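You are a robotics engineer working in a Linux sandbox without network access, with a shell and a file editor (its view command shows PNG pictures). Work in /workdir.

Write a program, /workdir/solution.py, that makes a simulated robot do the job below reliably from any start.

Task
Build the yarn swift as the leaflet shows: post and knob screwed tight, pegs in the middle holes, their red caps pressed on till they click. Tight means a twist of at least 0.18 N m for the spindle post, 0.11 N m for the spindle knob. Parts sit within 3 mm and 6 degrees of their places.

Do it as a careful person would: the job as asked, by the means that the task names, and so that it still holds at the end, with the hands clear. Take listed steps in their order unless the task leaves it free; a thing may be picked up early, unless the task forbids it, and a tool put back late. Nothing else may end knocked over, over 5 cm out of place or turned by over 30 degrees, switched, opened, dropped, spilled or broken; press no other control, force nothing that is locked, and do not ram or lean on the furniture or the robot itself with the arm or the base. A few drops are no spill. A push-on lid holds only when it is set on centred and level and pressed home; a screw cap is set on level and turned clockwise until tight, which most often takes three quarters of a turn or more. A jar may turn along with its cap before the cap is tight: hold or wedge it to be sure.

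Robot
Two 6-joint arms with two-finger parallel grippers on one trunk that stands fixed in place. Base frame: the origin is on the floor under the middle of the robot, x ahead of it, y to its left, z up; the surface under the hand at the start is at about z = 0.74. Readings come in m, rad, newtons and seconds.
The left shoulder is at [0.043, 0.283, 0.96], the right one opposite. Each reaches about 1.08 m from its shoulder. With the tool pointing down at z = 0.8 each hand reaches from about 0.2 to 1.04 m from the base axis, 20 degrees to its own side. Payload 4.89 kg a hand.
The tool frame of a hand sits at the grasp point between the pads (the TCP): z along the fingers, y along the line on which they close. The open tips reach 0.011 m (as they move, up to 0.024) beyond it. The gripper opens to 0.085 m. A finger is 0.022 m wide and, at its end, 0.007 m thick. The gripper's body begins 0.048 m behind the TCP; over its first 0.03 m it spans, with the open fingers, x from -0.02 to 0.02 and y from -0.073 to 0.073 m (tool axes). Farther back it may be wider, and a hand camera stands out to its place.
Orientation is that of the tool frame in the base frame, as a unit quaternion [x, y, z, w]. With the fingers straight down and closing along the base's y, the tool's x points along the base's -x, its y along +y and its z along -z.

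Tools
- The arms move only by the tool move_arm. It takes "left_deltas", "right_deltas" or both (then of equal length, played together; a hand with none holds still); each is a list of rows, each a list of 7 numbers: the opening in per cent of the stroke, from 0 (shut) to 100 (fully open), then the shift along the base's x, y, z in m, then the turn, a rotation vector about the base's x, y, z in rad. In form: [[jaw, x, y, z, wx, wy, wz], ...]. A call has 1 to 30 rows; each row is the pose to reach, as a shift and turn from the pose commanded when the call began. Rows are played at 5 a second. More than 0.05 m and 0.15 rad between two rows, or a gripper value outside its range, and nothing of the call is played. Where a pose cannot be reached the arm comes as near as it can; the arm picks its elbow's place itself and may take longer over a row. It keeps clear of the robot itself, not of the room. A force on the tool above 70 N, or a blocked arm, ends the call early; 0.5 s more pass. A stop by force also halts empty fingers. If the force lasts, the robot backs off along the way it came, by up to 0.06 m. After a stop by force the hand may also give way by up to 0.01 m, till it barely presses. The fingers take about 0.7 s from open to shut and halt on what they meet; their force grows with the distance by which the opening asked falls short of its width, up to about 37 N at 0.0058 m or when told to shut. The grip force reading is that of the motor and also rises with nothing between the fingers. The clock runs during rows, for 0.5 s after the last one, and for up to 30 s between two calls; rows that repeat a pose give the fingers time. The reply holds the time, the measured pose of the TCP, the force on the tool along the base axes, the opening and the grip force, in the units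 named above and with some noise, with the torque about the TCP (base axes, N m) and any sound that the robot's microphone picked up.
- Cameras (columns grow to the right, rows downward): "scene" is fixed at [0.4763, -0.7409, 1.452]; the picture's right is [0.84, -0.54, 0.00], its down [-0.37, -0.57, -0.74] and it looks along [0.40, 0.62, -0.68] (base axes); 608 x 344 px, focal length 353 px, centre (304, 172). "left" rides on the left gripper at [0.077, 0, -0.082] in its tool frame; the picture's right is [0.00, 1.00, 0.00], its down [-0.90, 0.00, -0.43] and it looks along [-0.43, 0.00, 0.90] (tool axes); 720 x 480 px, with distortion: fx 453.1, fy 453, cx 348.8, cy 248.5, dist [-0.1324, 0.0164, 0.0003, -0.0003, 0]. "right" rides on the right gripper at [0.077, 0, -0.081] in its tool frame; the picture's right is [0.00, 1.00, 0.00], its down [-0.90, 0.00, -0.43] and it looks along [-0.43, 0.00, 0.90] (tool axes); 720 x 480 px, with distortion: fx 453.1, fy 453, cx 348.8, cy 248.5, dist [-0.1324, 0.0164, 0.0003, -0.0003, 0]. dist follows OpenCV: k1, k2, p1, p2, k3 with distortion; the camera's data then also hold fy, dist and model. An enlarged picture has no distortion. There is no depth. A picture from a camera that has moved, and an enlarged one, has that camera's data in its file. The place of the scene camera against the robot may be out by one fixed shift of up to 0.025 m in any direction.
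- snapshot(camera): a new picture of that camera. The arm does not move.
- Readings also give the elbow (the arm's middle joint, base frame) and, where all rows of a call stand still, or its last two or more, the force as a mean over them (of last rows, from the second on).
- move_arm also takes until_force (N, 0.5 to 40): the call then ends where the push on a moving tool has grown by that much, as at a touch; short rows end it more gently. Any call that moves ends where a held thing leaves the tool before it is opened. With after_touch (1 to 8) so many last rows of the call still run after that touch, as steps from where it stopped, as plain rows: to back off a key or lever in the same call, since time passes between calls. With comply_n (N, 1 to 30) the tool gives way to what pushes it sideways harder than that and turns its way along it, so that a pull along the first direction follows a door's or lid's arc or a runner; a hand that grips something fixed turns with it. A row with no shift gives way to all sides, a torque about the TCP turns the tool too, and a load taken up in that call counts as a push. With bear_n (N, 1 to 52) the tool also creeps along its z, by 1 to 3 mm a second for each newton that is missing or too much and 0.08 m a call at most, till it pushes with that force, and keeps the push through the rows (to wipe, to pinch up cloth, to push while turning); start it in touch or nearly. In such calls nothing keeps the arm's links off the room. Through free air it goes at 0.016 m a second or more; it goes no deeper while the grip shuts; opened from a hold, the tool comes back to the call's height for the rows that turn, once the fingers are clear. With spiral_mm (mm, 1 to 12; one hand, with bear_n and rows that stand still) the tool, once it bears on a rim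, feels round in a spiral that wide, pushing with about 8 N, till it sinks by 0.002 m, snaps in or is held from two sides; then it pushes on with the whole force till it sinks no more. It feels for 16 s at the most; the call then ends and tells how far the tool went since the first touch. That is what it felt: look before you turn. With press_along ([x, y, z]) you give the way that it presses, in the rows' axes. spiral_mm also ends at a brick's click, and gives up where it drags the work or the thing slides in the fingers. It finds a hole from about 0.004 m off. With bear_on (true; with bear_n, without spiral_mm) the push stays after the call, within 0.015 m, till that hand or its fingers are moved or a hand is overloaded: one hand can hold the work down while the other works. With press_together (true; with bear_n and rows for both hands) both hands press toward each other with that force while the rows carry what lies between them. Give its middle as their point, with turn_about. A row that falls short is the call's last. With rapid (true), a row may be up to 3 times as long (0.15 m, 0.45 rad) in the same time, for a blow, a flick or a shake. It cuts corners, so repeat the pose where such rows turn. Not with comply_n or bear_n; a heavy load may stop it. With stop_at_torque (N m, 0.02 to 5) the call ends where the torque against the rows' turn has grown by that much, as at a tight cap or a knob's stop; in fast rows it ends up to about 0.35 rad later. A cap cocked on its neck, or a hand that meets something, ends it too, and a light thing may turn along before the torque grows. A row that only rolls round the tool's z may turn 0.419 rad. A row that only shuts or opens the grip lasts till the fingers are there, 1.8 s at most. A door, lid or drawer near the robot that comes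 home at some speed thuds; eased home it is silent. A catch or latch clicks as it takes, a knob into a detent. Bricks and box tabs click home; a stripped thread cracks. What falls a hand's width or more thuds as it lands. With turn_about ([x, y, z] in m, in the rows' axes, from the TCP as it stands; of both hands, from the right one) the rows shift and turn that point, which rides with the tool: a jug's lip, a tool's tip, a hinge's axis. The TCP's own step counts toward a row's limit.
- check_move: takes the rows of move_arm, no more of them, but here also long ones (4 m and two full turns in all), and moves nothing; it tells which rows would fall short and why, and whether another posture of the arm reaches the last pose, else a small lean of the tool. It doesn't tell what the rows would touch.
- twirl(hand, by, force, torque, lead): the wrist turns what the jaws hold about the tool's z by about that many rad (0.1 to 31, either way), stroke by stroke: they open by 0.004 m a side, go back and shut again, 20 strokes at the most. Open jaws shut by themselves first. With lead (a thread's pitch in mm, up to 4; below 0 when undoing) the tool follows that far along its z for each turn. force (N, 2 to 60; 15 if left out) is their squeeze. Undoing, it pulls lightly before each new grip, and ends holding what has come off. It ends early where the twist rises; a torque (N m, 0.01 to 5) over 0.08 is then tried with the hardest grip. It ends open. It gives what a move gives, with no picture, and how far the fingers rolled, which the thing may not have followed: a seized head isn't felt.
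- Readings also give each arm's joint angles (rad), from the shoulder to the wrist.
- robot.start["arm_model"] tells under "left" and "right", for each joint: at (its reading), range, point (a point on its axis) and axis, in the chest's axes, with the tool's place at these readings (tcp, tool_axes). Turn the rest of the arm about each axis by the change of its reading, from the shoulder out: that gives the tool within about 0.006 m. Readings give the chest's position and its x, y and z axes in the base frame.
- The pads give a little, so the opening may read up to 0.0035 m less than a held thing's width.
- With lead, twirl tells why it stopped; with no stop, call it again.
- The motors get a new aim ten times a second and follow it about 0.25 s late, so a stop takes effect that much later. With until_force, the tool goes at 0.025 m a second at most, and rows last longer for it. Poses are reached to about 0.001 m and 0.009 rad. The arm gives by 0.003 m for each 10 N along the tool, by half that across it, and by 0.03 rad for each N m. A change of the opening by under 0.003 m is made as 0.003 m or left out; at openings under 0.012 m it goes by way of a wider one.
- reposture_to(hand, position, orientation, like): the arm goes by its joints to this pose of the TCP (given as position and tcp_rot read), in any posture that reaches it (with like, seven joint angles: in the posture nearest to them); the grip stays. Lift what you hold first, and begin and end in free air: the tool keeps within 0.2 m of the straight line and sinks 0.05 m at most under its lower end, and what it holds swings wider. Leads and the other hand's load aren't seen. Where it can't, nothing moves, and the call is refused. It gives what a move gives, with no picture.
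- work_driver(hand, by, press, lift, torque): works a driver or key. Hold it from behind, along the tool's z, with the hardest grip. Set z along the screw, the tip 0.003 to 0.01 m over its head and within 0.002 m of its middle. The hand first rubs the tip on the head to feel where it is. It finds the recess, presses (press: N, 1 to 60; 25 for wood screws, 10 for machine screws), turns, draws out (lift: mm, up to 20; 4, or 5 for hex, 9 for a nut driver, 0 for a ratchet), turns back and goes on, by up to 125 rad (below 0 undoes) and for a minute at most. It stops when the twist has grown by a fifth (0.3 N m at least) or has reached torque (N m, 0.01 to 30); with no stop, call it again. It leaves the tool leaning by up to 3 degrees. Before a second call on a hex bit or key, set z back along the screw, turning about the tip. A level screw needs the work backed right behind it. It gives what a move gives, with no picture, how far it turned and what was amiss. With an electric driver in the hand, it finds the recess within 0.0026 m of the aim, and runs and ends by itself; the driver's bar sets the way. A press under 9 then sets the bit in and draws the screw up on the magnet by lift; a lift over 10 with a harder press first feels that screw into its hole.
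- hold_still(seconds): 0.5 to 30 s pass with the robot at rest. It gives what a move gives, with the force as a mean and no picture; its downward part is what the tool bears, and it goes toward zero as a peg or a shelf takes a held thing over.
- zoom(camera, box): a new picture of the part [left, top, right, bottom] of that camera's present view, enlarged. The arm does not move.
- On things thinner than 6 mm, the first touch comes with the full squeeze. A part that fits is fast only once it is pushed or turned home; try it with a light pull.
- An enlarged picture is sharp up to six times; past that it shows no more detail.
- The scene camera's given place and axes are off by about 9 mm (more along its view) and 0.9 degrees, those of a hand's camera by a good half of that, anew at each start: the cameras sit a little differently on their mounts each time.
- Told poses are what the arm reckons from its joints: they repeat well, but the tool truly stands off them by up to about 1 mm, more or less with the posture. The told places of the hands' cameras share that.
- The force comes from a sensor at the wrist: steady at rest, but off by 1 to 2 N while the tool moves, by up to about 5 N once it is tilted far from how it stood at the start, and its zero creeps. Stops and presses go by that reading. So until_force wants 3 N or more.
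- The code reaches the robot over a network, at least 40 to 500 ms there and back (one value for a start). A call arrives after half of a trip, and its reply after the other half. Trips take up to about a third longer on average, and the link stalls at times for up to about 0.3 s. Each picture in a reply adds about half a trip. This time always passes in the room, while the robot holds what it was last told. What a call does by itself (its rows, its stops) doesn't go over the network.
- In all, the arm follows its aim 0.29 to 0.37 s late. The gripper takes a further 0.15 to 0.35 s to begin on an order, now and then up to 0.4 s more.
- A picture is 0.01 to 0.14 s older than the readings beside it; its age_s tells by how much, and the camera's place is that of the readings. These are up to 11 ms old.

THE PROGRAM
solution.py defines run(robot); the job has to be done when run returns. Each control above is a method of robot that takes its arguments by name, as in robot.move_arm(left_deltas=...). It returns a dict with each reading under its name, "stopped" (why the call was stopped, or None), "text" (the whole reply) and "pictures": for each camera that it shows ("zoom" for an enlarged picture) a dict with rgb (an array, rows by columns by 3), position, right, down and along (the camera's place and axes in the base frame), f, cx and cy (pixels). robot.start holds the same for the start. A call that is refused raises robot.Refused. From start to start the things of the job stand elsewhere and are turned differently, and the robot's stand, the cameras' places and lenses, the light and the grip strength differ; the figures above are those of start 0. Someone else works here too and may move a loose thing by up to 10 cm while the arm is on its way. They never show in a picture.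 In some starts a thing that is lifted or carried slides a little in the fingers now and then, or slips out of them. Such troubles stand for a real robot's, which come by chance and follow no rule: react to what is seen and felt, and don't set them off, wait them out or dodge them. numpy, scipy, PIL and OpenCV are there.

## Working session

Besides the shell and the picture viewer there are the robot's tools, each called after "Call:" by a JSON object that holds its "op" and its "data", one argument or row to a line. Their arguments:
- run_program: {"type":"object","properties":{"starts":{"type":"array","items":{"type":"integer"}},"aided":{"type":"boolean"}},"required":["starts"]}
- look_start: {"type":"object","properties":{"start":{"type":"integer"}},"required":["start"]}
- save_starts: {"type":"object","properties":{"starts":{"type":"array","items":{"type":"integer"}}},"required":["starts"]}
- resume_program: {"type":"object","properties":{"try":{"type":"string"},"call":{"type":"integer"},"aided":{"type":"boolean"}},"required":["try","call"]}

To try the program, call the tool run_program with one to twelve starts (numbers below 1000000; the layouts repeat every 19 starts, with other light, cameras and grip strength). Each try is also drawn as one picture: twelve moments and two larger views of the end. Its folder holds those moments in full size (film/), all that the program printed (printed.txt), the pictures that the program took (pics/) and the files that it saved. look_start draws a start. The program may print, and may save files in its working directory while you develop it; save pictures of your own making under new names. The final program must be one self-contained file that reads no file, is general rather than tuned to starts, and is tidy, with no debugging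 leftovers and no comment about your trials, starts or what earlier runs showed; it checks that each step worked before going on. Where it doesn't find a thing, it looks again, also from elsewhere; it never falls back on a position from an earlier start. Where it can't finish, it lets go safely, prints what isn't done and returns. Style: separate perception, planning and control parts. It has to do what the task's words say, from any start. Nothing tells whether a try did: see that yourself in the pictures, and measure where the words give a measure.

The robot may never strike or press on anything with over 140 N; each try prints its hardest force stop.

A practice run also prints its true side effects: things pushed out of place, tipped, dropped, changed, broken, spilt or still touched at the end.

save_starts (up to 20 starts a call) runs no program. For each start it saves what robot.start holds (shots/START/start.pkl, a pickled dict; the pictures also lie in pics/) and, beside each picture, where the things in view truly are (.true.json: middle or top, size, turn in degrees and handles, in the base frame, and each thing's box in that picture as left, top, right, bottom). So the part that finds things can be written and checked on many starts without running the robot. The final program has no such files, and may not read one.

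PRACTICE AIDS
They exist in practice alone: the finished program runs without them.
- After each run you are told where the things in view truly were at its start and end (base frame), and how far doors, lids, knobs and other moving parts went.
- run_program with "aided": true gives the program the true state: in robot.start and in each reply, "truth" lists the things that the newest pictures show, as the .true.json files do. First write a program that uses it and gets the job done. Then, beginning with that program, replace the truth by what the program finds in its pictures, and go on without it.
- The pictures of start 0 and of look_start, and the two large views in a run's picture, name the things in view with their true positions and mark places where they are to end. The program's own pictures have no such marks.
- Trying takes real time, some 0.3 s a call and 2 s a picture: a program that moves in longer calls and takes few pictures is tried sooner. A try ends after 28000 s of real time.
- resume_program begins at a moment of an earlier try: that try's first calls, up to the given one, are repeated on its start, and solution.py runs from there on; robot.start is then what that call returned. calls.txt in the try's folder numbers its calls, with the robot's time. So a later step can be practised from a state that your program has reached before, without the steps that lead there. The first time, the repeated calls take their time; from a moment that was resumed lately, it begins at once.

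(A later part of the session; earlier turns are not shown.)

```bash
cd /workdir && cat src/e_job.py
```

```text
# ======================================================================================
# The job
# ======================================================================================

# Rounds of places to look at the table from: x, distance to the arm's own side, z, and the tool's tilt.
SURVEY_ROUNDS = (((0.62, 0.50, 1.17, 0.0), (0.78, 0.50, 1.17, 0.1), (0.78, 0.14, 1.17, 0.1), (0.62, 0.14, 1.17, 0.0)),
                 ((0.50, 0.32, 1.10, 0.3), (0.70, 0.66, 1.12, 0.2), (0.88, 0.60, 1.12, 0.4), (0.88, 0.32, 1.15, 0.4),
                  (0.70, 0.00, 1.12, 0.4)))
# Looks at the washers: the tool's lean, tilt and roll, its distance, and how far it stands aside.
CALIBRATION_LOOKS = ((0, 0, 0, 0.24, 0.10), (0, 0, 0, 0.24, -0.10), (0.35, 0, 0, 0.15, 0), (0, 0, 1.5, 0.14, 0),
                     (0, 0, 0, 0.14, 0), (0, 0, -1.5, 0.14, 0), (-0.35, 0, 0, 0.15, 0), (0, 0.25, 0, 0.18, 0))
# The heights over its place to which a part is lowered, and below which it has found its way in.
LOWERING = {**dict.fromkeys([*BARS, "spacer"], (-3 * MM, 3 * MM)), **dict.fromkeys(TWISTS, (-3 * MM, 7.5 * MM)),
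            "washer": (-3 * MM, 8 * MM), "peg": (0.7 * MM, 8 * MM), "cap": (1.8 * MM, 5.5 * MM)}
# How far outward of its hole's middle a peg is aimed, attempt by attempt: on the inner side its foot jams.
PEG_BIASES = (0.35 * MM, 0.05 * MM, 0.6 * MM, 0.2 * MM, 0.45 * MM)
PEG_STARTED = 11.5 * MM
MOST_STEPS, MOST_TROUBLES, MOST_DEAD_ENDS = 90, 14, 3


class Workshop:
    """The hands at the table: how they get about and how they look at things."""

    def __init__(self, robot):
        self.link = Link(robot)
        self.hands = {side: Hand(self.link, side) for side in ("left", "right")}
        self.scene = Scene()
        self.planner = Planner(self.scene, [hand.arm for hand in self.hands.values()])

    def travel(self, hand, tool, opening=None, parking=True):
        """Take a hand through free air to a pose, with the other one out of the way."""
        goal = hand.arm.posture(tool, 0.05)
        if goal is None:
            raise Trouble(f"a pose is out of the {hand.side} arm's reach")
        other = next(other for other in self.hands.values() if other is not hand)
        if parking:
            self.park(other)
        load = [] if other.load is None else other.load.solids()
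        room = self.planner.room(more=arm_as_solids(other.arm, other.posture, other.width) + load)
        opening = hand.opening if opening is None else opening
        carried = hand.carried() if hand.load else np.vstack([hand.carried(), hand_spheres(round(opening, 3))])
        stops = room.route(hand.arm, hand.posture, goal, carried)
        if stops is None:
            raise Trouble(f"there is no free way for the {hand.side} arm")
        hand.opening = opening
        hand.follow(stops)

    def park(self, hand):
        rest = pose((0.50, 0.52 * hand.arm.sign, 1.10), TOOL_DOWN)
        if np.linalg.norm(hand.tool[:3, 3] - rest[:3, 3]) > 0.02:
            self.travel(hand, rest, parking=False)

    def wide_views(self, hand, stops):
        views = []
        for x, y, z, tilt in stops:
            self.travel(hand, pose((x, y * hand.arm.sign, z), tool_rotation(0, tilt)))
            if hand.opening < JAW_STROKE - MM:
                hand.set_jaws(JAW_STROKE)
            views.append(hand.snapshot())
        return views

    def calibrate(self, hand, washers):
        """Look at the washers from several sides to learn how the hand's camera sits; give their poses."""
        views = []
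        for farther, enough in ((0.0, 0.65), (0.03, 0.4)):
            middle = (washers[0][:3, 3] + washers[1][:3, 3]) / 2
            for lean, tilt, roll, distance, aside in CALIBRATION_LOOKS:
                twist = turn((1, 0, 0), lean) @ turn(UP, roll)
                tool = viewpoint(hand.arm, middle, distance + farther, aside, tilt, twist)
                if tool is not None:
                    self.travel(hand, tool)
                    views.append(hand.close_up(middle, 0.062))
            mount, found, support = calibrate(views, washers, hand.mount)
            note(hand.side, mount * 1000, [w[:3, 3] * 1000 for w in found], support)
            if support > enough:
                hand.mount = mount
                return found
        raise Trouble(f"the {hand.side} camera could not be calibrated")

    def first_look(self):
        """Find the washers, calibrate the cameras on them, and then find everything else."""
        views, washers = {side: [] for side in self.hands}, []
        for stops in SURVEY_ROUNDS:
            for side, hand in self.hands.items():
                views[side] += self.wide_views(hand, stops)
            every = views["left"] + views["right"]
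            if not washers and len(found := find_washers(every)) == 2:
                self.scene.leaflet, washers = find_leaflet(every), found
                for side in ("right", "left"):
                    washers = self.calibrate(self.hands[side], washers)
                    for view in views[side]:
                        view.mount_on(self.hands[side].mount)
            if washers:
                find_fixtures(self.scene, every, washers)
                find_lost(self.scene, every)
                if not self.scene.in_state("lost"):
                    return
        raise Trouble("not found: " + ", ".join(part.kind for part in self.scene.in_state("lost")))

    def survey(self):
        """Look over the whole table again, and from further places where something is missing."""
        views = []
        for stops in SURVEY_ROUNDS:
            for hand in self.hands.values():
                views += self.wide_views(hand, stops)
            update_scene(self.scene, views)
            note("survey lost", [p.kind for p in self.scene.in_state("lost")])
            if not self.scene.in_state("lost"):
                return

    def look_at_swift(self, hand):
        tool = viewpoint(hand.arm, self.scene.base[:3, 3], 0.33)
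        if tool is not None:
            self.travel(hand, tool)
        if not refit_swift(self.scene, [hand.snapshot()]):
            raise Trouble("the swift is not where it was")

    def check_load(self, hand):
        frame = locate_load(hand.views_of(hand.load), hand.load, hand.tool, hand.pads)
        if frame is None:
            raise Trouble(f"the {hand.load.kind} does not sit right between the fingers")
        hand.hold_at(frame)


class Builder(Workshop):
    """Carries out the planner's moves until the swift stands."""

    # Taking and leaving parts

    def approach(self, hand, move, parking=True):
        """Go over a part and look where it is exactly; give the tool's pose for the grasp."""
        part, grasp = move.part, move.grasp
        note("PICK", part.kind, "seat" if move.seat else "by", hand.side, grasp.cost, move.cost, part.frame[:3, 3], hand.arm.posture(grasp.at(part.frame)))
        self.travel(hand, hover_over(hand.arm, grasp.at(part.frame), HOVER), grasp.opening, parking)
        frame = locate_part(self.scene, hand.views_of(part), part)
        if frame is None:
            if part.state == "loose":
                part.settle(None)
            raise Trouble(f"the {part.kind} is not where it was")
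        change, part.frame = change_between(part.frame, frame), frame
        if np.linalg.norm(change[:3]) > 0.012 or np.linalg.norm(change[3:]) > 0.3:
            raise Surprise(f"the {part.kind} lies another way")
        hand.slide(hover_over(hand.arm, grasp.at(frame), 0.05))
        return grasp.at(frame)

    def straddle(self, hand, move):
        """Come down with a finger on either side of a part."""
        tool = self.approach(hand, move)
        stopped = hand.slide(tool, 5 * MM, until_force=6)
        note(" down", stopped, (hand.tool - tool)[:3, 3] * 1000)
        if stopped and hand.tool[2, 3] > tool[2, 3] + 2 * MM:
            raise Trouble(f"something is in the way to the {move.part.kind}")

    def grip(self, hand, move):
        self.straddle(hand, move)
        if move.part.kind == "washer" and floor_under(move.part) > 0:
            hand.slide(shifted(hand.aim, -UP * 6 * MM), 1.5 * MM, until_force=3)
            note(" touched", (hand.tool - move.grasp.at(move.part.frame))[2, 3] * 1000, hand.force)
        if not hand.grip(move.grasp.width):
            hand.set_jaws(move.grasp.opening)
            raise Trouble(f"the {move.part.kind} could not be gripped")
        note(" closed", hand.width * 1000, hand.force)

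    def leave(self, hand, frame):
        hand.let_go(frame)
        hand.rise()
        hand.refine_aim()

    def push_along(self, hand, move, force):
        """Follow a move's way with the fingers about its bar; give where that ends, or None if it is blocked."""
        error = move.part.frame @ inverse(move.drag[0])
        tools = drag_tools(move.grasp, [error @ frame for frame in move.drag])
        stopped = hand.play(tools[1:] + tools[-1:], until_force=force)
        note(" dragged", stopped, hand.force)
        return None if stopped else error @ move.goal

    def drag(self, hand, move):
        """Pull a bar or the whole swift over the table."""
        self.grip(hand, move)
        start = hand.tool
        frame = self.push_along(hand, move, 18)
        hand.set_jaws(move.grasp.width + RELEASE_PLAY)
        if move.seat is None:
            move.part.settle(frame)
        else:
            self.scene.shift_swift((hand.tool - start)[:3, 3] * (1, 1, 0))
        if frame is None:
            raise Trouble(f"the {move.part.kind} met something")
        hand.rise(step=6 * MM)
        if move.seat is not None:
            self.survey()

    def nudge(self, hand, move):
        """Push a part over the table with shut fingers, and look where it has gone."""
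        self.straddle(hand, move)
        self.push_along(hand, move, 6)
        move.part.settle(None)
        hand.slide(shifted(hand.aim, 0.1 * (move.drag[0] - move.goal)[:3, 3]))
        hand.rise(step=6 * MM)
        self.survey()

    def turn_arms(self, hand, move):
        """Nudge the swift's arms round without gripping them, so that they do not rock."""
        self.straddle(hand, move)
        frame = self.push_along(hand, move, 6)
        if frame is None:
            raise Trouble("the swift's arms met something")
        self.scene.move_swift(self.scene.base, frame @ inverse(move.seat.place))
        hand.rise(step=6 * MM)
        self.look_at_swift(hand)

    def set_down(self, hand, goal, sure=True):
        """Put the load on the table or into its rack; when not sure, leave it wherever it touches."""
        kind = hand.load.kind
        self.travel(hand, hover_over(hand.arm, goal @ hand.grasp.tool, 0.045))
        if sure:
            self.check_load(hand)
        short = hand.lower(goal, 0.035, -3 * MM)
        if kind == "peg" and short > 3 * MM:
            short = hand.feel_for_hole(goal)
        if short > 4 * MM + hand.grasp.drop and sure:
            raise Trouble(f"something is in the way of the {kind}")
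        self.leave(hand, shifted(goal, (hand.load.frame - goal)[:3, 3] * (1, 1, 0)))

    def hand_over(self, giver, move):
        """Hold a bar up for the other hand, which takes it over its top face and lays it down."""
        part, taker, grasp = move.part, self.hands[move.partner.arm.side], move.partner.grasp
        self.travel(giver, move.goal @ giver.grasp.tool)
        self.check_load(giver)
        giver.slide(move.goal @ giver.grasp.tool)
        self.travel(taker, drawn_back(grasp.at(part.frame)), grasp.opening, parking=False)
        if taker.slide(grasp.at(part.frame), 5 * MM, until_force=6) or not taker.grip(grasp.width):
            taker.withdraw(grasp.opening)
            raise Trouble(f"the {part.kind} could not be taken over")
        note(" TAKEN OVER", taker.width * 1000, taker.force, giver.force)
        giver.load = None
        taker.take_on(part, grasp)
        part.origin = move.partner.goal
        giver.withdraw(move.grasp.opening)
        self.set_down(taker, move.partner.goal)

    # Putting parts into the swift

    def bring(self, hand, seat, twin):
        """Take the load over its seat and look at both; give the pose that it has to take."""
        scene, room = self.scene, self.planner.room()
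        over = shifted(scene.place_of(seat) @ twin @ hand.grasp.tool, UP * (seat.entry + 0.02))
        self.travel(hand, seat_viewpoint(hand.arm, room, over, mouth_of(scene, seat), seat.kind, hand.grasp))
        self.check_load(hand)
        refit_swift(scene, [hand.snapshot()], hand.load.solids())
        view = hand.close_up(mouth_of(scene, seat), 0.035 if seat.kind == "upper base" else 0.02)
        place = locate_seat(scene, view, seat, hand.load.solids())
        if place is None:
            raise Trouble(f"the seat of the {seat.kind} is not where it was")
        tool = place @ twin @ hand.grasp.tool
        askew = seat.kind in TWISTS and (flat_distance(tool, place) > 2.5 * MM or tool[2, 2] > -0.999)
        if askew or room.gap_along(hand.arm, [shifted(tool, UP * 6 * MM)], hand_spheres(round(hand.width, 3))) < 0:
            raise Trouble(f"the {seat.kind} has to be gripped anew")
        hand.slide(shifted(tool, UP * (seat.entry + 0.02)))
        return place @ twin

    def level_off(self, hand, goal):
        """Raise a load that has slid down on its way in, so that it does not hold the swift's arm down."""
        frame = locate_load(hand.views_of(hand.load), hand.load, hand.tool, hand.pads, self.scene.solids())
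        if frame is not None and frame[2, 3] < hand.load.frame[2, 3] - 2 * MM:
            note(" LEVEL OFF", (frame - hand.load.frame)[:3, 3] * 1000)
            hand.slide(shifted(hand.aim, UP * (goal[2, 3] - frame[2, 3])), 1.5 * MM)

    def start_peg(self, hand, seat, goal, bias):
        """Bring a peg's foot just into its hole; give the pose to aim at from there, or None if that fails.

        A foot that rubs drags the arm down, which then springs back and shakes the other pegs out.
        """
        def look(measure, frame):
            view = hand.close_up(mouth_of(self.scene, seat), 0.03)
            return measure(self.scene, view, seat, frame, [solid.grown(MM) for solid in hand.load.solids()])

        outward = self.scene.rotor[:3, :3] @ seat.place[:3, 3] * (1, 1, 0) / PEG_HOLES[1]
        aim = hand.line_up(shifted(goal, bias * outward), seat.entry + 5 * MM, outward)
        arm_frame = look(steady_arm, goal)
        if arm_frame is None:
            return None
        hand.lower(aim, seat.entry + 5 * MM, PEG_STARTED)
        dip = look(dip_of_hole, arm_frame)
        note(" START PEG", bias * 1000, "dip", dip * 1000, "r", (hand.load.frame - goal)[:3, 3] @ outward * 1000)
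        return aim if dip < 1.1 * MM else None

    def lower_into(self, hand, seat, goal, attempt):
        """Lower the load toward its pose in a seat; tell the height over that pose at which it ends."""
        start, end = seat.entry + 5 * MM, LOWERING[seat.kind][0]
        if seat.kind == "peg":
            start, goal = PEG_STARTED, self.start_peg(hand, seat, goal, PEG_BIASES[attempt])
        if goal is None:
            return start
        short = hand.lower(goal, start, end)
        if seat.kind in ("peg", "cap"):
            self.level_off(hand, shifted(goal, UP * end))
            return short
        for _ in range(2):
            short = hand.feel_for_hole(goal) if short > LOWERING[seat.kind][1] else short
        if short < seat.entry:
            self.scene.shift_swift((hand.load.frame - goal)[:3, 3] * (1, 1, 0))
        return short

    def insert(self, hand, move):
        """Lower the load into its seat, looking again where it misses; give the pose that it has there."""
        seat = move.seat
        twin = pose(rotation=(inverse(self.scene.place_of(seat)) @ move.goal)[:3, :3])
        for attempt in range(len(PEG_BIASES) if seat.kind == "peg" else 3):
            goal = self.bring(hand, seat, twin)
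            short = self.lower_into(hand, seat, goal, attempt)
            if short < LOWERING[seat.kind][1]:
                return goal
            hand.rise(seat.entry + 0.02 - short, 2 * MM)
            self.link.check_quiet()
        raise Trouble(f"the {seat.kind} does not go into its seat")

    def screw_on(self, hand, seat):
        """Screw down the gripped part that sits on its thread."""
        try:
            hand.screw(seat.entry - 3 * MM, TWISTS[seat.kind])
        finally:
            hand.set_jaws(hand.grasp.width + RELEASE_PLAY)
        seat.fast = True
        hand.rise()
        self.look_at_swift(hand)

    def press_on(self, moves):
        """Press caps home from above with shut fingers, all at once."""
        hands, tops = [self.hands[move.arm.side] for move in moves], []
        for hand, move in zip(hands, moves):
            tool = self.approach(hand, move, parking=hand is hands[0])
            tops.append(poke(to_world(move.part.frame, (0, 0, CAP_HEIGHT)), tool[:3, :3]))
            hand.set_jaws(0.0)
        loose = [move.seat for move in moves if not move.seat.fast]
        snaps = press_till_snaps(hands, tops, len(loose), 42)
        for i, seat in enumerate(loose):
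            seat.fast, seat.presses = i < snaps, seat.presses + 1
        for hand in hands:
            hand.rise(0.03)
        if snaps < len(loose):
            raise Trouble("a cap does not click")

    def fit(self, hand, move):
        """Build the load into the swift and look that it sits there."""
        part, seat = move.part, move.seat
        if seat.kind == "lower base":
            self.set_down(hand, move.goal)
            self.scene.move_swift(part.frame, part.frame)
            goal = part.frame
        else:
            goal = self.insert(hand, move)
        if seat.kind in TWISTS:
            hand.load = None
            self.scene.fill(seat, part)
            self.screw_on(hand, seat)
            return
        if hand.load is not None:
            self.leave(hand, goal)
        self.scene.fill(seat, part)
        frame = locate_part(self.scene, hand.views_of(part), part)
        if frame is None or flat_distance(frame, part.frame) > 5 * MM:
            raise Trouble(f"the {part.kind} is not seen in its seat")

    # The course of the job

    def choose_site(self):
        site = self.scene.site = self.planner.choose_site()
        self.scene.move_swift(site, site)

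    def carry_out(self, move):
        hand, built = self.hands[move.arm.side], move.part.state == "built"
        self.link.sounds = ""
        if move.drag and built and move.seat.turns:
            self.turn_arms(hand, move)
        elif move.drag:
            (self.drag if move.grasp.width else self.nudge)(hand, move)
        elif built and move.part.kind == "cap":
            self.press_on([move, move.partner] if move.partner else [move])
        elif built:
            self.grip(hand, move)
            hand.grasp = move.grasp
            self.screw_on(hand, move.seat)
        else:
            self.grip(hand, move)
            hand.take_on(move.part, move.grasp)
            hand.rise()
            self.check_load(hand)
            if move.partner:
                self.hand_over(hand, move)
            elif move.seat is None:
                self.set_down(hand, move.goal)
            else:
                self.fit(hand, move)
        self.link.check_quiet()

    def empty_hands(self):
        """Draw the hands up out of the work and put back what they hold."""
        for hand in self.hands.values():
            hand.back_off()
            if hand.load is not None:
                move = self.planner.put_back(hand.arm, hand.load, hand.grasp)
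                self.set_down(hand, hand.load.origin if move is None else move.goal, sure=False)

    def build(self):
        """Work through the leaflet; after any trouble, and once at the end, look at everything anew."""
        unsure, checked, troubles, dead_ends = False, False, 0, 0
        for _ in range(MOST_STEPS):
            tried = []
            try:
                if unsure:
                    self.empty_hands()
                    self.survey()
                    unsure, checked = False, True
                elif move := self.planner.next_move():
                    checked, dead_ends, tried = False, 0, [move.grasp.at(move.part.frame)]
                    self.carry_out(move)
                elif checked:
                    return
                else:
                    unsure = True
            except Trouble as trouble:
                note("TROUBLE", trouble)
                troubles, dead_ends = troubles + 1, dead_ends + (not tried)
                if troubles > MOST_TROUBLES or dead_ends > MOST_DEAD_ENDS:
                    raise
                print("Looking again:", trouble)
                unsure = not isinstance(trouble, Surprise)
                self.planner.failed += tried * unsure
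            save_state(self)
        raise Trouble("the job does not get on")

    def stand_clear(self):
        self.empty_hands()
        for hand in self.hands.values():
            self.park(hand)


def run(robot):
    builder = Builder(robot)
    try:
        builder.first_look()
        builder.choose_site()
        builder.build()
        print("The swift is built.")
    except Trouble as trouble:
        missing = [seat.kind for seat in builder.scene.seats if not seat.fast]
        print(f"Stopped, as {trouble}. Not in place: {', '.join(missing)}.")
    try:
        builder.stand_clear()
    except Trouble as trouble:
        print(f"The hands could not be parked, as {trouble}.")
```

```bash
cd /workdir && sed -n 1,480p src/c_planning.py
```

```text
# ======================================================================================
# Planning
# ======================================================================================

TOOL_DOWN = np.diag([-1.0, 1.0, -1.0])


def tool_rotation(yaw, tilt=0.0):
    """Fingers down with the camera on the side opposite to yaw, then tilted to point toward yaw."""
    return turn(UP, yaw) @ turn((0, 1, 0), -tilt) @ TOOL_DOWN


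class Arm:
    """Kinematics of one arm in its elbow-up posture.

    A posture is: heading, shoulder, elbow, the wrist's pitch and side lean, and the tool's roll.
    """
    UPPER, FOREARM, OFFSET, WRIST, TOOL = 0.425, 0.392, 0.1333, 0.0997, 0.242
    LOW = np.array([-2.0, -0.9, 0.30, -0.9, -1.15, -2.98])
    HIGH = np.array([2.0, 1.6, 2.65, 1.4, 1.15, 2.98])

    def __init__(self, side):
        self.side = side
        self.sign = 1 if side == "left" else -1
        self.shoulder = np.array([0.06, 0.42 * self.sign, 0.96])

    def bearing(self, point):
        """The heading of the arm's plane when its wrist is over a point."""
        x, y = point[:2] - self.shoulder[:2]
        return np.arctan2(y, x) + self.sign * np.arcsin(self.OFFSET / max(np.hypot(x, y), self.OFFSET))

    def posture(self, tool, slack=0.0):
        """The posture that puts the tool at a pose, or None; slack widens the joints' limits."""
        wrist = tool[:3, 3] - self.TOOL * tool[:3, 2]
        bearing = self.bearing(wrist)
        outward, across = heading(bearing), heading(bearing + np.pi / 2)
        pitch = np.arctan2(tool[:3, 2] @ outward, -tool[2, 2])
        link = outward * np.cos(pitch) + UP * np.sin(pitch)
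        reach = wrist - self.WRIST * link - self.shoulder
        far, high = reach @ outward, reach[2]
        cosine = (far ** 2 + high ** 2 - self.UPPER ** 2 - self.FOREARM ** 2) / (2 * self.UPPER * self.FOREARM)
        if abs(cosine) > 1 + 0.1 * slack:
            return None
        cosine = np.clip(cosine, -1, 1)
        elbow = np.arccos(cosine)
        shoulder = np.arctan2(far, high) - np.arctan2(self.FOREARM * np.sin(elbow), self.UPPER + self.FOREARM * cosine)
        lean = np.arcsin(np.clip(tool[:3, 2] @ across, -1, 1))
        roll = np.arctan2(link @ tool[:3, 1], -link @ tool[:3, 0])
        posture = np.array([bearing, shoulder, elbow, pitch, lean, roll])
        return posture if ((posture > self.LOW - slack) & (posture < self.HIGH + slack)).all() else None

    def skeleton(self, posture):
        """The tool's pose, and the links as (one end, other end, radius)."""
        bearing, shoulder, elbow, pitch, lean, roll = posture
        outward, inward = heading(bearing), -self.sign * heading(bearing + np.pi / 2)
        knee = self.shoulder + self.UPPER * (outward * np.sin(shoulder) + UP * np.cos(shoulder))
        joint = knee + self.FOREARM * (outward * np.sin(shoulder + elbow) + UP * np.cos(shoulder + elbow))
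        link = outward * np.cos(pitch) + UP * np.sin(pitch)
        wrist = joint + self.OFFSET * inward + self.WRIST * link
        rotation = tool_rotation(bearing, pitch) @ turn((1, 0, 0), -lean) @ turn(UP, roll)
        links = [(self.shoulder + 0.137 * inward, knee + 0.137 * inward, 0.075), (knee, joint, 0.060),
                 (joint - 0.02 * inward, joint + self.OFFSET * inward, 0.055),
                 (wrist - (self.WRIST + 0.02) * link, wrist, 0.052),
                 (wrist - 0.025 * rotation[:, 2], wrist + 0.07 * rotation[:, 2], 0.048)]
        return pose(wrist + self.TOOL * rotation[:, 2], rotation), links

    def tool(self, posture):
        return self.skeleton(posture)[0]

    def spheres(self, posture, carried):
        """Spheres for the links and for what the tool carries, in the base frame."""
        tool, links = self.skeleton(posture)
        rows = [moved_spheres(carried, tool)]
        for start, end, radius in links:
            centres = np.linspace(start, end, int(np.linalg.norm(end - start) / 0.04) + 2)
            rows.append(np.column_stack([centres, np.full(len(centres), radius)]))
        return np.vstack(rows)

    def sweep(self, start, end, step, angle):
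        """Postures on the way from one to another, in steps that the tool keeps within."""
        a, middle, b = (self.tool(p) for p in (start, (start + end) / 2, end))
        length = np.linalg.norm(middle[:3, 3] - a[:3, 3]) + np.linalg.norm(b[:3, 3] - middle[:3, 3])
        change = end - start
        swing = max(np.linalg.norm([*change[3:5], change[5] - change[0]]), abs(change[5]), abs(change[0]))
        count = int(max(length / step, swing / angle)) + 1
        return np.linspace(start, end, count + 1)[1:]


def runs_into(spheres, offset, solids, margin):
    """Tell whether spheres that slide by an offset come nearer to solids than a margin, and than they were."""
    gaps = [clearance(spheres + np.append(offset * share, 0), solids) for share in np.linspace(0, 1, 12)]
    return min(gaps) < min(gaps[0] - 1.5 * MM, margin)


def share_in_sight(tool, points, solids, margin=0.0):
    """The share of some points that solids do not hide from the camera on a tool."""
    eye, seen = to_world(tool, CAMERA_PLACE), np.ones(len(points), bool)
    for solid in solids_near(solids, np.minimum(points.min(0), eye), np.maximum(points.max(0), eye), margin):
        seen &= ~solid.hides(eye, points, margin)
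    return seen.mean()


class Room:
    """What an arm has to keep clear of."""

    def __init__(self, solids, table_edge, failed=()):
        self.solids, self.table_edge, self.failed = list(solids), table_edge, failed

    def above(self, ground):
        """The room for taking something off a ground; the fingers may come close to what lies no higher."""
        solids = [solid.placed(pose(-UP * 6 * MM)) if solid.frame[2, 3] + solid.extent()[2] < ground + 3 * MM else solid
                  for solid in self.solids]
        return Room(solids, self.table_edge, self.failed)

    def penalty(self, tool):
        """What it costs to try a pose that is much like one that has led to trouble."""
        return sum(flat_distance(tool, other) < 0.02 and np.linalg.norm(change_between(tool, other)[3:]) < 0.3
                   for other in self.failed)

    def gap(self, arm, posture, carried):
        """The least gap to things; the table counts with a bonus, as its height is known well."""
        spheres = arm.spheres(posture, carried)
        over = spheres[spheres[:, 0] + spheres[:, 3] > self.table_edge]
        above = (over[:, 2] - over[:, 3]).min(initial=np.inf) - TABLE_Z
        return clearance(spheres, self.solids) if above > 0.5 * MM else -1.0

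    def gap_along(self, arm, tools, carried):
        """The least gap over some tool poses; below zero where one is out of reach."""
        postures = [arm.posture(tool) for tool in tools]
        if any(posture is None for posture in postures) or np.ptp(postures, axis=0).max() > 1.5:
            return -1.0
        least = np.inf
        for posture in postures:
            least = min(least, self.gap(arm, posture, carried))
            if least < 0:
                break
        return least

    def open_above(self, arm, tool, hand, load):
        """Tell whether a hand and its load can rise from a pose till they are above everything."""
        def load_gap(frame):
            return clearance(moved_spheres(load, frame), self.solids) if len(load) else 0.03

        stops = raised(arm, arm.posture(tool), TABLE_Z + 0.23)
        least = np.clip(load_gap(tool) - 1.5 * MM, -3 * MM, 6 * MM)
        return stops is not None and all(self.gap(arm, posture, hand) > 6 * MM and load_gap(arm.tool(posture)) > least
                                         for a, b in zip(stops, stops[1:]) for posture in arm.sweep(a, b, 0.035, 0.2))

    def route(self, arm, start, end, carried):
        """Postures to pass through from start to end, as low as things allow, or None.

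        The gap asked for is less near an end that itself lies close to something.
        """
        solids = self.solids + [box((self.table_edge, -1.0, 0.6), (1.6, 1.0, TABLE_Z))]
        ends = [(arm.tool(posture)[:3, 3], clearance(arm.spheres(posture, carried), solids))
                for posture in (start, end)]

        def free(posture, margin):
            point = arm.tool(posture)[:3, 3]
            need = min(gap - MM + 0.2 * max(np.linalg.norm(point - place) - 0.08, 0) for place, gap in ends)
            return clearance(arm.spheres(posture, carried), solids) > min(need, margin)

        hub = np.append(arm.posture(pose((0.62, 0.25 * arm.sign, 1.08), TOOL_DOWN))[:5], (start[5] + end[5]) / 2)
        heights = (0, 0.84, 0.89, 0.94, 1.0, 1.06, 1.13)
        for margin, via, height in itertools.product((12 * MM, 3 * MM), ([], [hub]), heights):
            rise, fall = raised(arm, start, height), raised(arm, end, height)
            if rise is None or fall is None:
                continue
            stops = rise + via + fall[::-1]
            if all(free(posture, margin) for a, b in zip(stops, stops[1:]) for posture in arm.sweep(a, b, 0.015, 0.07)):
                return stops
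        return None


def raised(arm, posture, height):
    """Postures that lift the tool to a height, drawing it in where the reach asks for that."""
    stops, tool = [posture], arm.tool(posture)
    while tool[2, 3] < height - MM:
        tool = shifted(tool, UP * min(0.06, height - tool[2, 3]))
        for _ in range(12):
            if arm.posture(tool, 0.03) is not None:
                break
            tool = shifted(tool, -0.01 * heading(posture[0]))
        else:
            return None
        stops.append(arm.posture(tool, 0.03))
    return stops


def link_solids(arm, posture):
    solids = []
    for start, end, radius in arm.skeleton(posture)[1]:
        rotation = Rotation.align_vectors([end - start], [UP])[0].as_matrix()
        solids.append(cylinder(radius, -radius, np.linalg.norm(end - start) + radius).placed(pose(start, rotation)))
    return solids


def arm_as_solids(arm, posture, opening):
    tool = arm.tool(posture)
    return [solid.placed(tool) for solid in finger_solids(opening) + HAND_BODY] + link_solids(arm, posture)


# --------------------------------------------------------------------------------------
# Grasps
# --------------------------------------------------------------------------------------

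@dataclass(eq=False)
class Grasp:
    tool: np.ndarray        # the tool's pose in the frame of the held part
    width: float
    opening: float          # of the jaws while they come down
    cost: float
    tip: np.ndarray = field(default_factory=pose)       # how the part tips as leaning fingers shut on it
    drop: float = 0.0       # from how high over its goal the part may be let go

    def at(self, frame):
        """The tool's pose to take a part that rests at a frame."""
        return frame @ self.tip @ self.tool


# Width between the pads, height of the grip's middle, and lowest height of the finger tips.
GRIPS = {"lower base": (BASE_WIDTH, 0.012, 0.003), "upper base": (BASE_WIDTH, 0.012, 0.003),
         "lower arm": (ARM_WIDTH, 0.010, 0.002), "upper arm": (ARM_WIDTH, 0.010, 0.002),
         "post": (0.028, 0.033, 0.024), "washer": (0.028, 0.0015, -0.005), "spacer": (0.036, 0.006, 0.0015),
         "knob": (0.030, 0.016, 0.008), "peg": (0.015, 0.048, 0.036), "cap": (0.024, 0.010, 0.001)}
TILTS = (0.0, 0.15, -0.15, 0.3, -0.3)
WIDE_TILTS = TILTS + (0.45, -0.45, 0.6, -0.6, 0.72)
RIGHTING_TILTS = (-0.8, -0.55, -0.3, 0.0, 0.3, 0.6, 0.7, 0.8, 0.9, 1.0)
LEANS = (0.0, 0.1, -0.1, 0.2, -0.2)
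BAR_OFFSETS = (0.038, -0.038, 0.055, -0.055)
FAR_OFFSETS = BAR_OFFSETS + (0.085, -0.085)
RELEASE_PLAY = 9 * MM


def pinch(point, yaw, tilt, width, lowest, off_middle=6 * MM):
    """The tool pose whose pads close on a point while their corners stay above a height."""
    rotation = tool_rotation(yaw, tilt)
    toward_corner = np.clip(0.012 * tilt, -off_middle, off_middle)
    spare = point[2] - lowest - (FINGER_HALF_WIDTH - abs(toward_corner)) * abs(np.sin(tilt))
    depth = min(spare / np.cos(tilt), 0.014)
    return pose(point - rotation @ (toward_corner, 0, finger_reach(width) - depth), rotation)


def poke(point, rotation):
    """The tool pose whose shut finger tips rest on a point, near their lowest edge."""
    toward_corner = np.clip(-0.03 * rotation[2, 0], -6 * MM, 6 * MM)
    return pose(point - rotation @ (toward_corner, 0, finger_reach(0.0)), rotation)


def fits_hand(kind, grasp):
    solids = [solid.placed(inverse(grasp.tool)) for solid in SHAPES[kind].solids]
    return clearance(hand_spheres(round(grasp.width + RELEASE_PLAY, 3)), solids) > 3 * MM


def twins(kind, frame):
    """Poses in which a part looks the same as in the given one."""
    count = 2 if kind in BARS else 24
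    return [frame @ upright(0, 0, 0, yaw) for yaw in np.arange(count) * 2 * np.pi / count]


@functools.lru_cache(maxsize=None)
def upright_grasps(kind, tilts, offsets=(0.0,), leans=(0.0,), floor=-1.0):
    """Ways to take a part that stands as it should, with the finger tips above a floor.

    An offset puts a bar's middle toward the camera; a lean tips the bar over one of its long edges.
    """
    width, height, lowest = GRIPS[kind]
    grasps = []
    for tilt, offset, lean, play in itertools.product(tilts, offsets, leans, (0.016, RELEASE_PLAY)):
        cost = 2 * abs(tilt) + 12 * abs(offset) + 8 * abs(lean) + 0.4 * (offset < 0) + 0.3 * (play < 0.012)
        tool = pinch(np.array([offset, 0, height + 0.013 * abs(lean)]), 0, tilt, width,
                     max(lowest, floor) + 0.013 * abs(lean))
        edge = pose((0, -np.sign(lean) * width / 2, 0))
        tip = edge @ pose(rotation=turn((1, 0, 0), lean)) @ inverse(edge)
        if fits_hand(kind, Grasp(tool, width, width + play, cost)):
            grasps += [Grasp(twin @ tool, width, width + play, cost, twin @ tip @ inverse(twin))
                       for twin in twins(kind, np.eye(4))]
    return grasps


def overturned_grasps(part):
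    """Ways to take a bar over whichever face is uppermost, with the fingers slanting along it."""
    quarters = round(np.arctan2(part.frame[2, 1], part.frame[2, 2]) / (np.pi / 2))
    width, height = BARS[part.kind][1:3][::-1 if quarters % 2 else 1]
    level = pose(body_middle(part.kind), turn((1, 0, 0), -quarters * np.pi / 2))
    grasps = []
    for tilt, offset, depth in itertools.product((0.6, -0.6, 0.3, -0.3), FAR_OFFSETS, (0.016, 0.011, 0.008)):
        tool = pinch(np.array([offset, 0, (height - depth) / 2]), 0, tilt, width, height / 2 - depth)
        cost = 12 * abs(offset) - abs(tilt) - 100 * depth + 2.2
        grasps += [Grasp(twin @ tool, width, width + 0.012, cost) for twin in twins(part.kind, level)]
    return [grasp for grasp in grasps if fits_hand(part.kind, grasp)]


def toppled_grasps(part):
    """Ways to take a part that does not stand, such that the wrist can turn it further up."""
    if part.kind in BARS:
        return overturned_grasps(part)
    width, height, _ = GRIPS[part.kind]
    heights = {"post": (0.024,), "peg": (height, 0.068, 0.008)}.get(part.kind, (height,))
    askew = {"cap": (0, 0.5, -0.5, 1.0, -1.0), "knob": (0, 0.45, -0.45)}.get(part.kind, (0,))
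    toward_foot = np.arctan2(-part.frame[1, 2], -part.frame[0, 2])
    yaws = toward_foot + (np.arange(6) * np.pi / 6 if part.frame[2, 2] < -0.98 else np.array(askew))
    ground, squat = part.ground(), part.kind not in ("post", "peg")
    lowest, off_middle, drop = (MM, 0.0, 4 * MM) if squat else (2 * MM, 6 * MM, 0.0)
    grasps = []
    for z, yaw, tilt, flip, play in itertools.product(heights, yaws, RIGHTING_TILTS, (1, -1), (0.02, RELEASE_PLAY)):
        point = to_world(part.frame, UP * z)
        point[2] = max(point[2], ground + 0.013 * squat)
        tool = pinch(point, yaw + np.pi * (flip < 0), flip * tilt, width, ground + lowest, off_middle)
        tool = inverse(part.frame) @ tool
        cost = 0.5 * (play < 0.012) + 2 * abs(tool[2, 1]) + 40 * abs(z - heights[0])
        grasps.append(Grasp(tool, width, width + play, cost, drop=drop))
    return [grasp for grasp in grasps if fits_hand(part.kind, grasp)]


def from_above(grasps):
    """Those grasps in which the hand can stand the part upright."""
    return [grasp for grasp in grasps if grasp.tool[2, 2] < -0.55 and abs(grasp.tool[2, 1]) < 0.05]


def stands(part):
    return part.frame[2, 2] > 0.95


def floor_under(part):
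    """How low the finger tips may go at an upright part; only a washer on its holder has room below it."""
    return -1.0 if abs(part.frame[2, 3] - TABLE_Z - HOLDER_SEAT) < 1.5 * MM else 0.8 * MM


def grasps_to_seat(part):
    """Grasps that are exact enough to put a part into the swift with."""
    if not stands(part):
        return []
    if part.kind == "lower base":
        return grasps_to_table(part)
    if part.kind in BARS:
        return upright_grasps(part.kind, TILTS, BAR_OFFSETS)
    return upright_grasps(part.kind, TILTS[:1] if part.kind in TWISTS else TILTS, floor=floor_under(part))


def grasps_to_table(part):
    """Grasps that are good for carrying a part; a bar gives too little hold in the middle of an open notch."""
    if not stands(part):
        return toppled_grasps(part)
    if part.kind in BARS:
        shoulder = BARS[part.kind][3] / 2
        middle = (shoulder, -shoulder) if part.kind.startswith("lower") else (0.0,)
        offsets = FAR_OFFSETS if part.ground() > TABLE_Z + 3 * MM else BAR_OFFSETS
        return upright_grasps(part.kind, WIDE_TILTS, middle + offsets, LEANS)
    return upright_grasps(part.kind, WIDE_TILTS, floor=floor_under(part))


def grasps_to_tow(part):
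    """Grasps by which a part of the swift pulls all of it along; the post is taken by the tip of its spindle."""
    if part.kind != "post":
        return upright_grasps(part.kind, TILTS, BAR_OFFSETS if part.kind in BARS else (0.0,))
    return [Grasp(twin @ pinch(UP * 0.082, 0, tilt, 6 * MM, 0.077), 6 * MM, 0.022, 2 * abs(tilt))
            for tilt in TILTS for twin in twins(part.kind, np.eye(4))]


def pushes(part, direction):
    """Poses of the shut fingers just behind a part, from which they push it along a heading."""
    point = np.append(to_world(part.frame, body_middle(part.kind))[:2], part.ground() + 0.01)
    spheres, grasps = hand_spheres(0.0), []
    for yaw, tilt, aside in itertools.product((np.pi, np.pi / 2, -np.pi / 2), (0.0, 0.3, -0.3, 0.6, -0.6), (0, 1, -1)):
        behind = point + 7 * MM * aside * heading(direction + np.pi / 2)
        tool = pinch(behind, direction + yaw, tilt, 0.0, point[2] - 8 * MM)
        while clearance(moved_spheres(spheres, tool), part.solids()) < 4 * MM:
            tool = shifted(tool, -3 * MM * heading(direction))
        grasps.append(Grasp(inverse(part.frame) @ tool, 0.0, 0.0, 2 * abs(tilt) + abs(aside) + 0.3 * (yaw != np.pi)))
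    return grasps


def grasps_to_drag(part):
    offsets = (BARS[part.kind][0] / 2 - 0.015) * np.array([0.5, 0.75, 1, -0.5, -0.75, -1])
    return upright_grasps(part.kind, (0.0, 0.3, -0.3, 0.6, -0.6), tuple(offsets), LEANS + (0.3, -0.3))


# --------------------------------------------------------------------------------------
# Picking and placing
# --------------------------------------------------------------------------------------

HOVER = 0.055
LEAST_GAP = 2.5 * MM


def posture_cost(arm, tool):
    """How awkward a pose is for an arm; infinite where it is out of reach."""
    posture = arm.posture(tool)
    if posture is None:
        return np.inf
    _, _, elbow, _, lean, roll = np.abs(posture)
    return 0.15 * roll + 0.3 * lean + 1.5 * max(0, 0.75 - elbow) + max(0, roll - 2.6)


def hover_over(arm, tool, height):
    """The pose from which the tool comes down, drawn in a little where the reach asks for that."""
    hover = shifted(tool, UP * height)
    for _ in range(3):
        if arm.posture(hover) is None:
            hover = shifted(hover, -4 * MM * heading(arm.bearing(tool[:3, 3])))
    return hover


def drawn_back(tool):
    return shifted(tool, -0.05 * tool[:3, 2])


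def viewpoint(arm, point, distance, aside=0.0, tilt=0.0, twist=np.eye(3)):
    """A pose from which the hand's camera sees a point, as upright as the arm's reach allows; or None."""
    for slant in np.arange(0, 0.8, 0.1):
        rotation = tool_rotation(arm.bearing(point), slant + tilt) @ twist
        tool = pose(point - rotation @ (0.02, aside, distance), rotation)
        if posture_cost(arm, tool) < 0.6:
            return tool
    return None


def seat_viewpoint(arm, room, over, mouth, kind, grasp):
    """A pose beside the one over a seat, from which the camera sees its mouth past the fingers and their load."""
    def share_seen(look):
        return share_in_sight(look, marks, [solid.placed(look) for solid in held], 2 * MM)

    held = [solid.placed(inverse(grasp.tool)) for solid in SHAPES[kind].solids] + finger_solids(grasp.width)
    carried = np.vstack([hand_spheres(round(grasp.width, 3)), placed_spheres(kind, inverse(grasp.tool))])
    marks = mouth + np.array(list(itertools.product((-4 * MM, 4 * MM), repeat=3)))
    sideways = [(0, y, 0) for y in (0.06, -0.06, 0.09, -0.09, 0.04, -0.04)]
    asides = sideways if kind in BARS else [(-0.03, 0, 0), (-0.015, 0, 0)]
    looks = [shifted(over, over[:3, :3] @ aside * (1, 1, 0)) for aside in asides]
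    free = [look for look in looks if room.gap_along(arm, [look, over], carried) > 5 * MM]
    return max(free, key=share_seen, default=over)


def line_between(start, end, step, angle=0.08):
    """Poses on the straight way from one to another, with both ends."""
    change = change_between(start, end)
    count = int(max(np.linalg.norm(change[:3]) / step, np.linalg.norm(change[3:]) / angle)) + 1
    return [changed(start, change * share) for share in np.linspace(0, 1, count + 1)]


def path_cost(arm, room, tools, opening):
    gap = room.gap_along(arm, tools, hand_spheres(round(opening, 3)))
    return 60 * max(0.0, 0.015 - gap) if gap > LEAST_GAP else np.inf


def descent_cost(arm, room, tool, opening, height, load=np.empty((0, 4))):
    """The cost of coming down to a pose and of leaving it; load gives spheres in the tool frame."""
    hover = hover_over(arm, tool, height)
    cost = path_cost(arm, room, line_between(tool, hover, 0.02), opening)
    return cost if cost < np.inf and room.open_above(arm, hover, hand_spheres(round(opening, 3)), load) else np.inf


def picks(arms, room, part, grasps, lifted=True, in_sight=0.55):
    """The ways to take a part that are in reach, in sight and free, as cost, arm and grasp, the easiest first."""
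    points = placed_spheres(part.kind, part.frame)[:, :3]
    room = room.above(part.ground()) if part.state == "loose" else room
    tools = [(grasp, grasp.at(part.frame)) for grasp in grasps]
    options = [(posture_cost(arm, tool) + grasp.cost + room.penalty(tool), arm, grasp, tool)
               for arm in arms for grasp, tool in tools]
    for cost, arm, grasp, tool in sorted(options, key=lambda option: option[0]):
        if cost == np.inf:
            return
        if share_in_sight(hover_over(arm, tool, HOVER), points, room.solids) < in_sight:
            continue
        load = placed_spheres(part.kind, inverse(grasp.tool)) if lifted else np.empty((0, 4))
        cost += descent_cost(arm, room, tool, grasp.opening, HOVER, load)
        if cost < np.inf:
            yield cost, arm, grasp


def best_goal(arm, room, grasp, goals, rise):
    """The cost and pose of the best of the goals for a part in this grasp; goals come with costs of their own."""
    options = [(posture_cost(arm, goal @ grasp.tool) + cost, goal) for goal, cost in goals]
    best = (np.inf, None)
    for cost, goal in sorted(options, key=lambda option: option[0])[:16]:
        if cost >= best[0] - 0.1:
            break
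        tool = shifted(goal @ grasp.tool, UP * grasp.drop)
```

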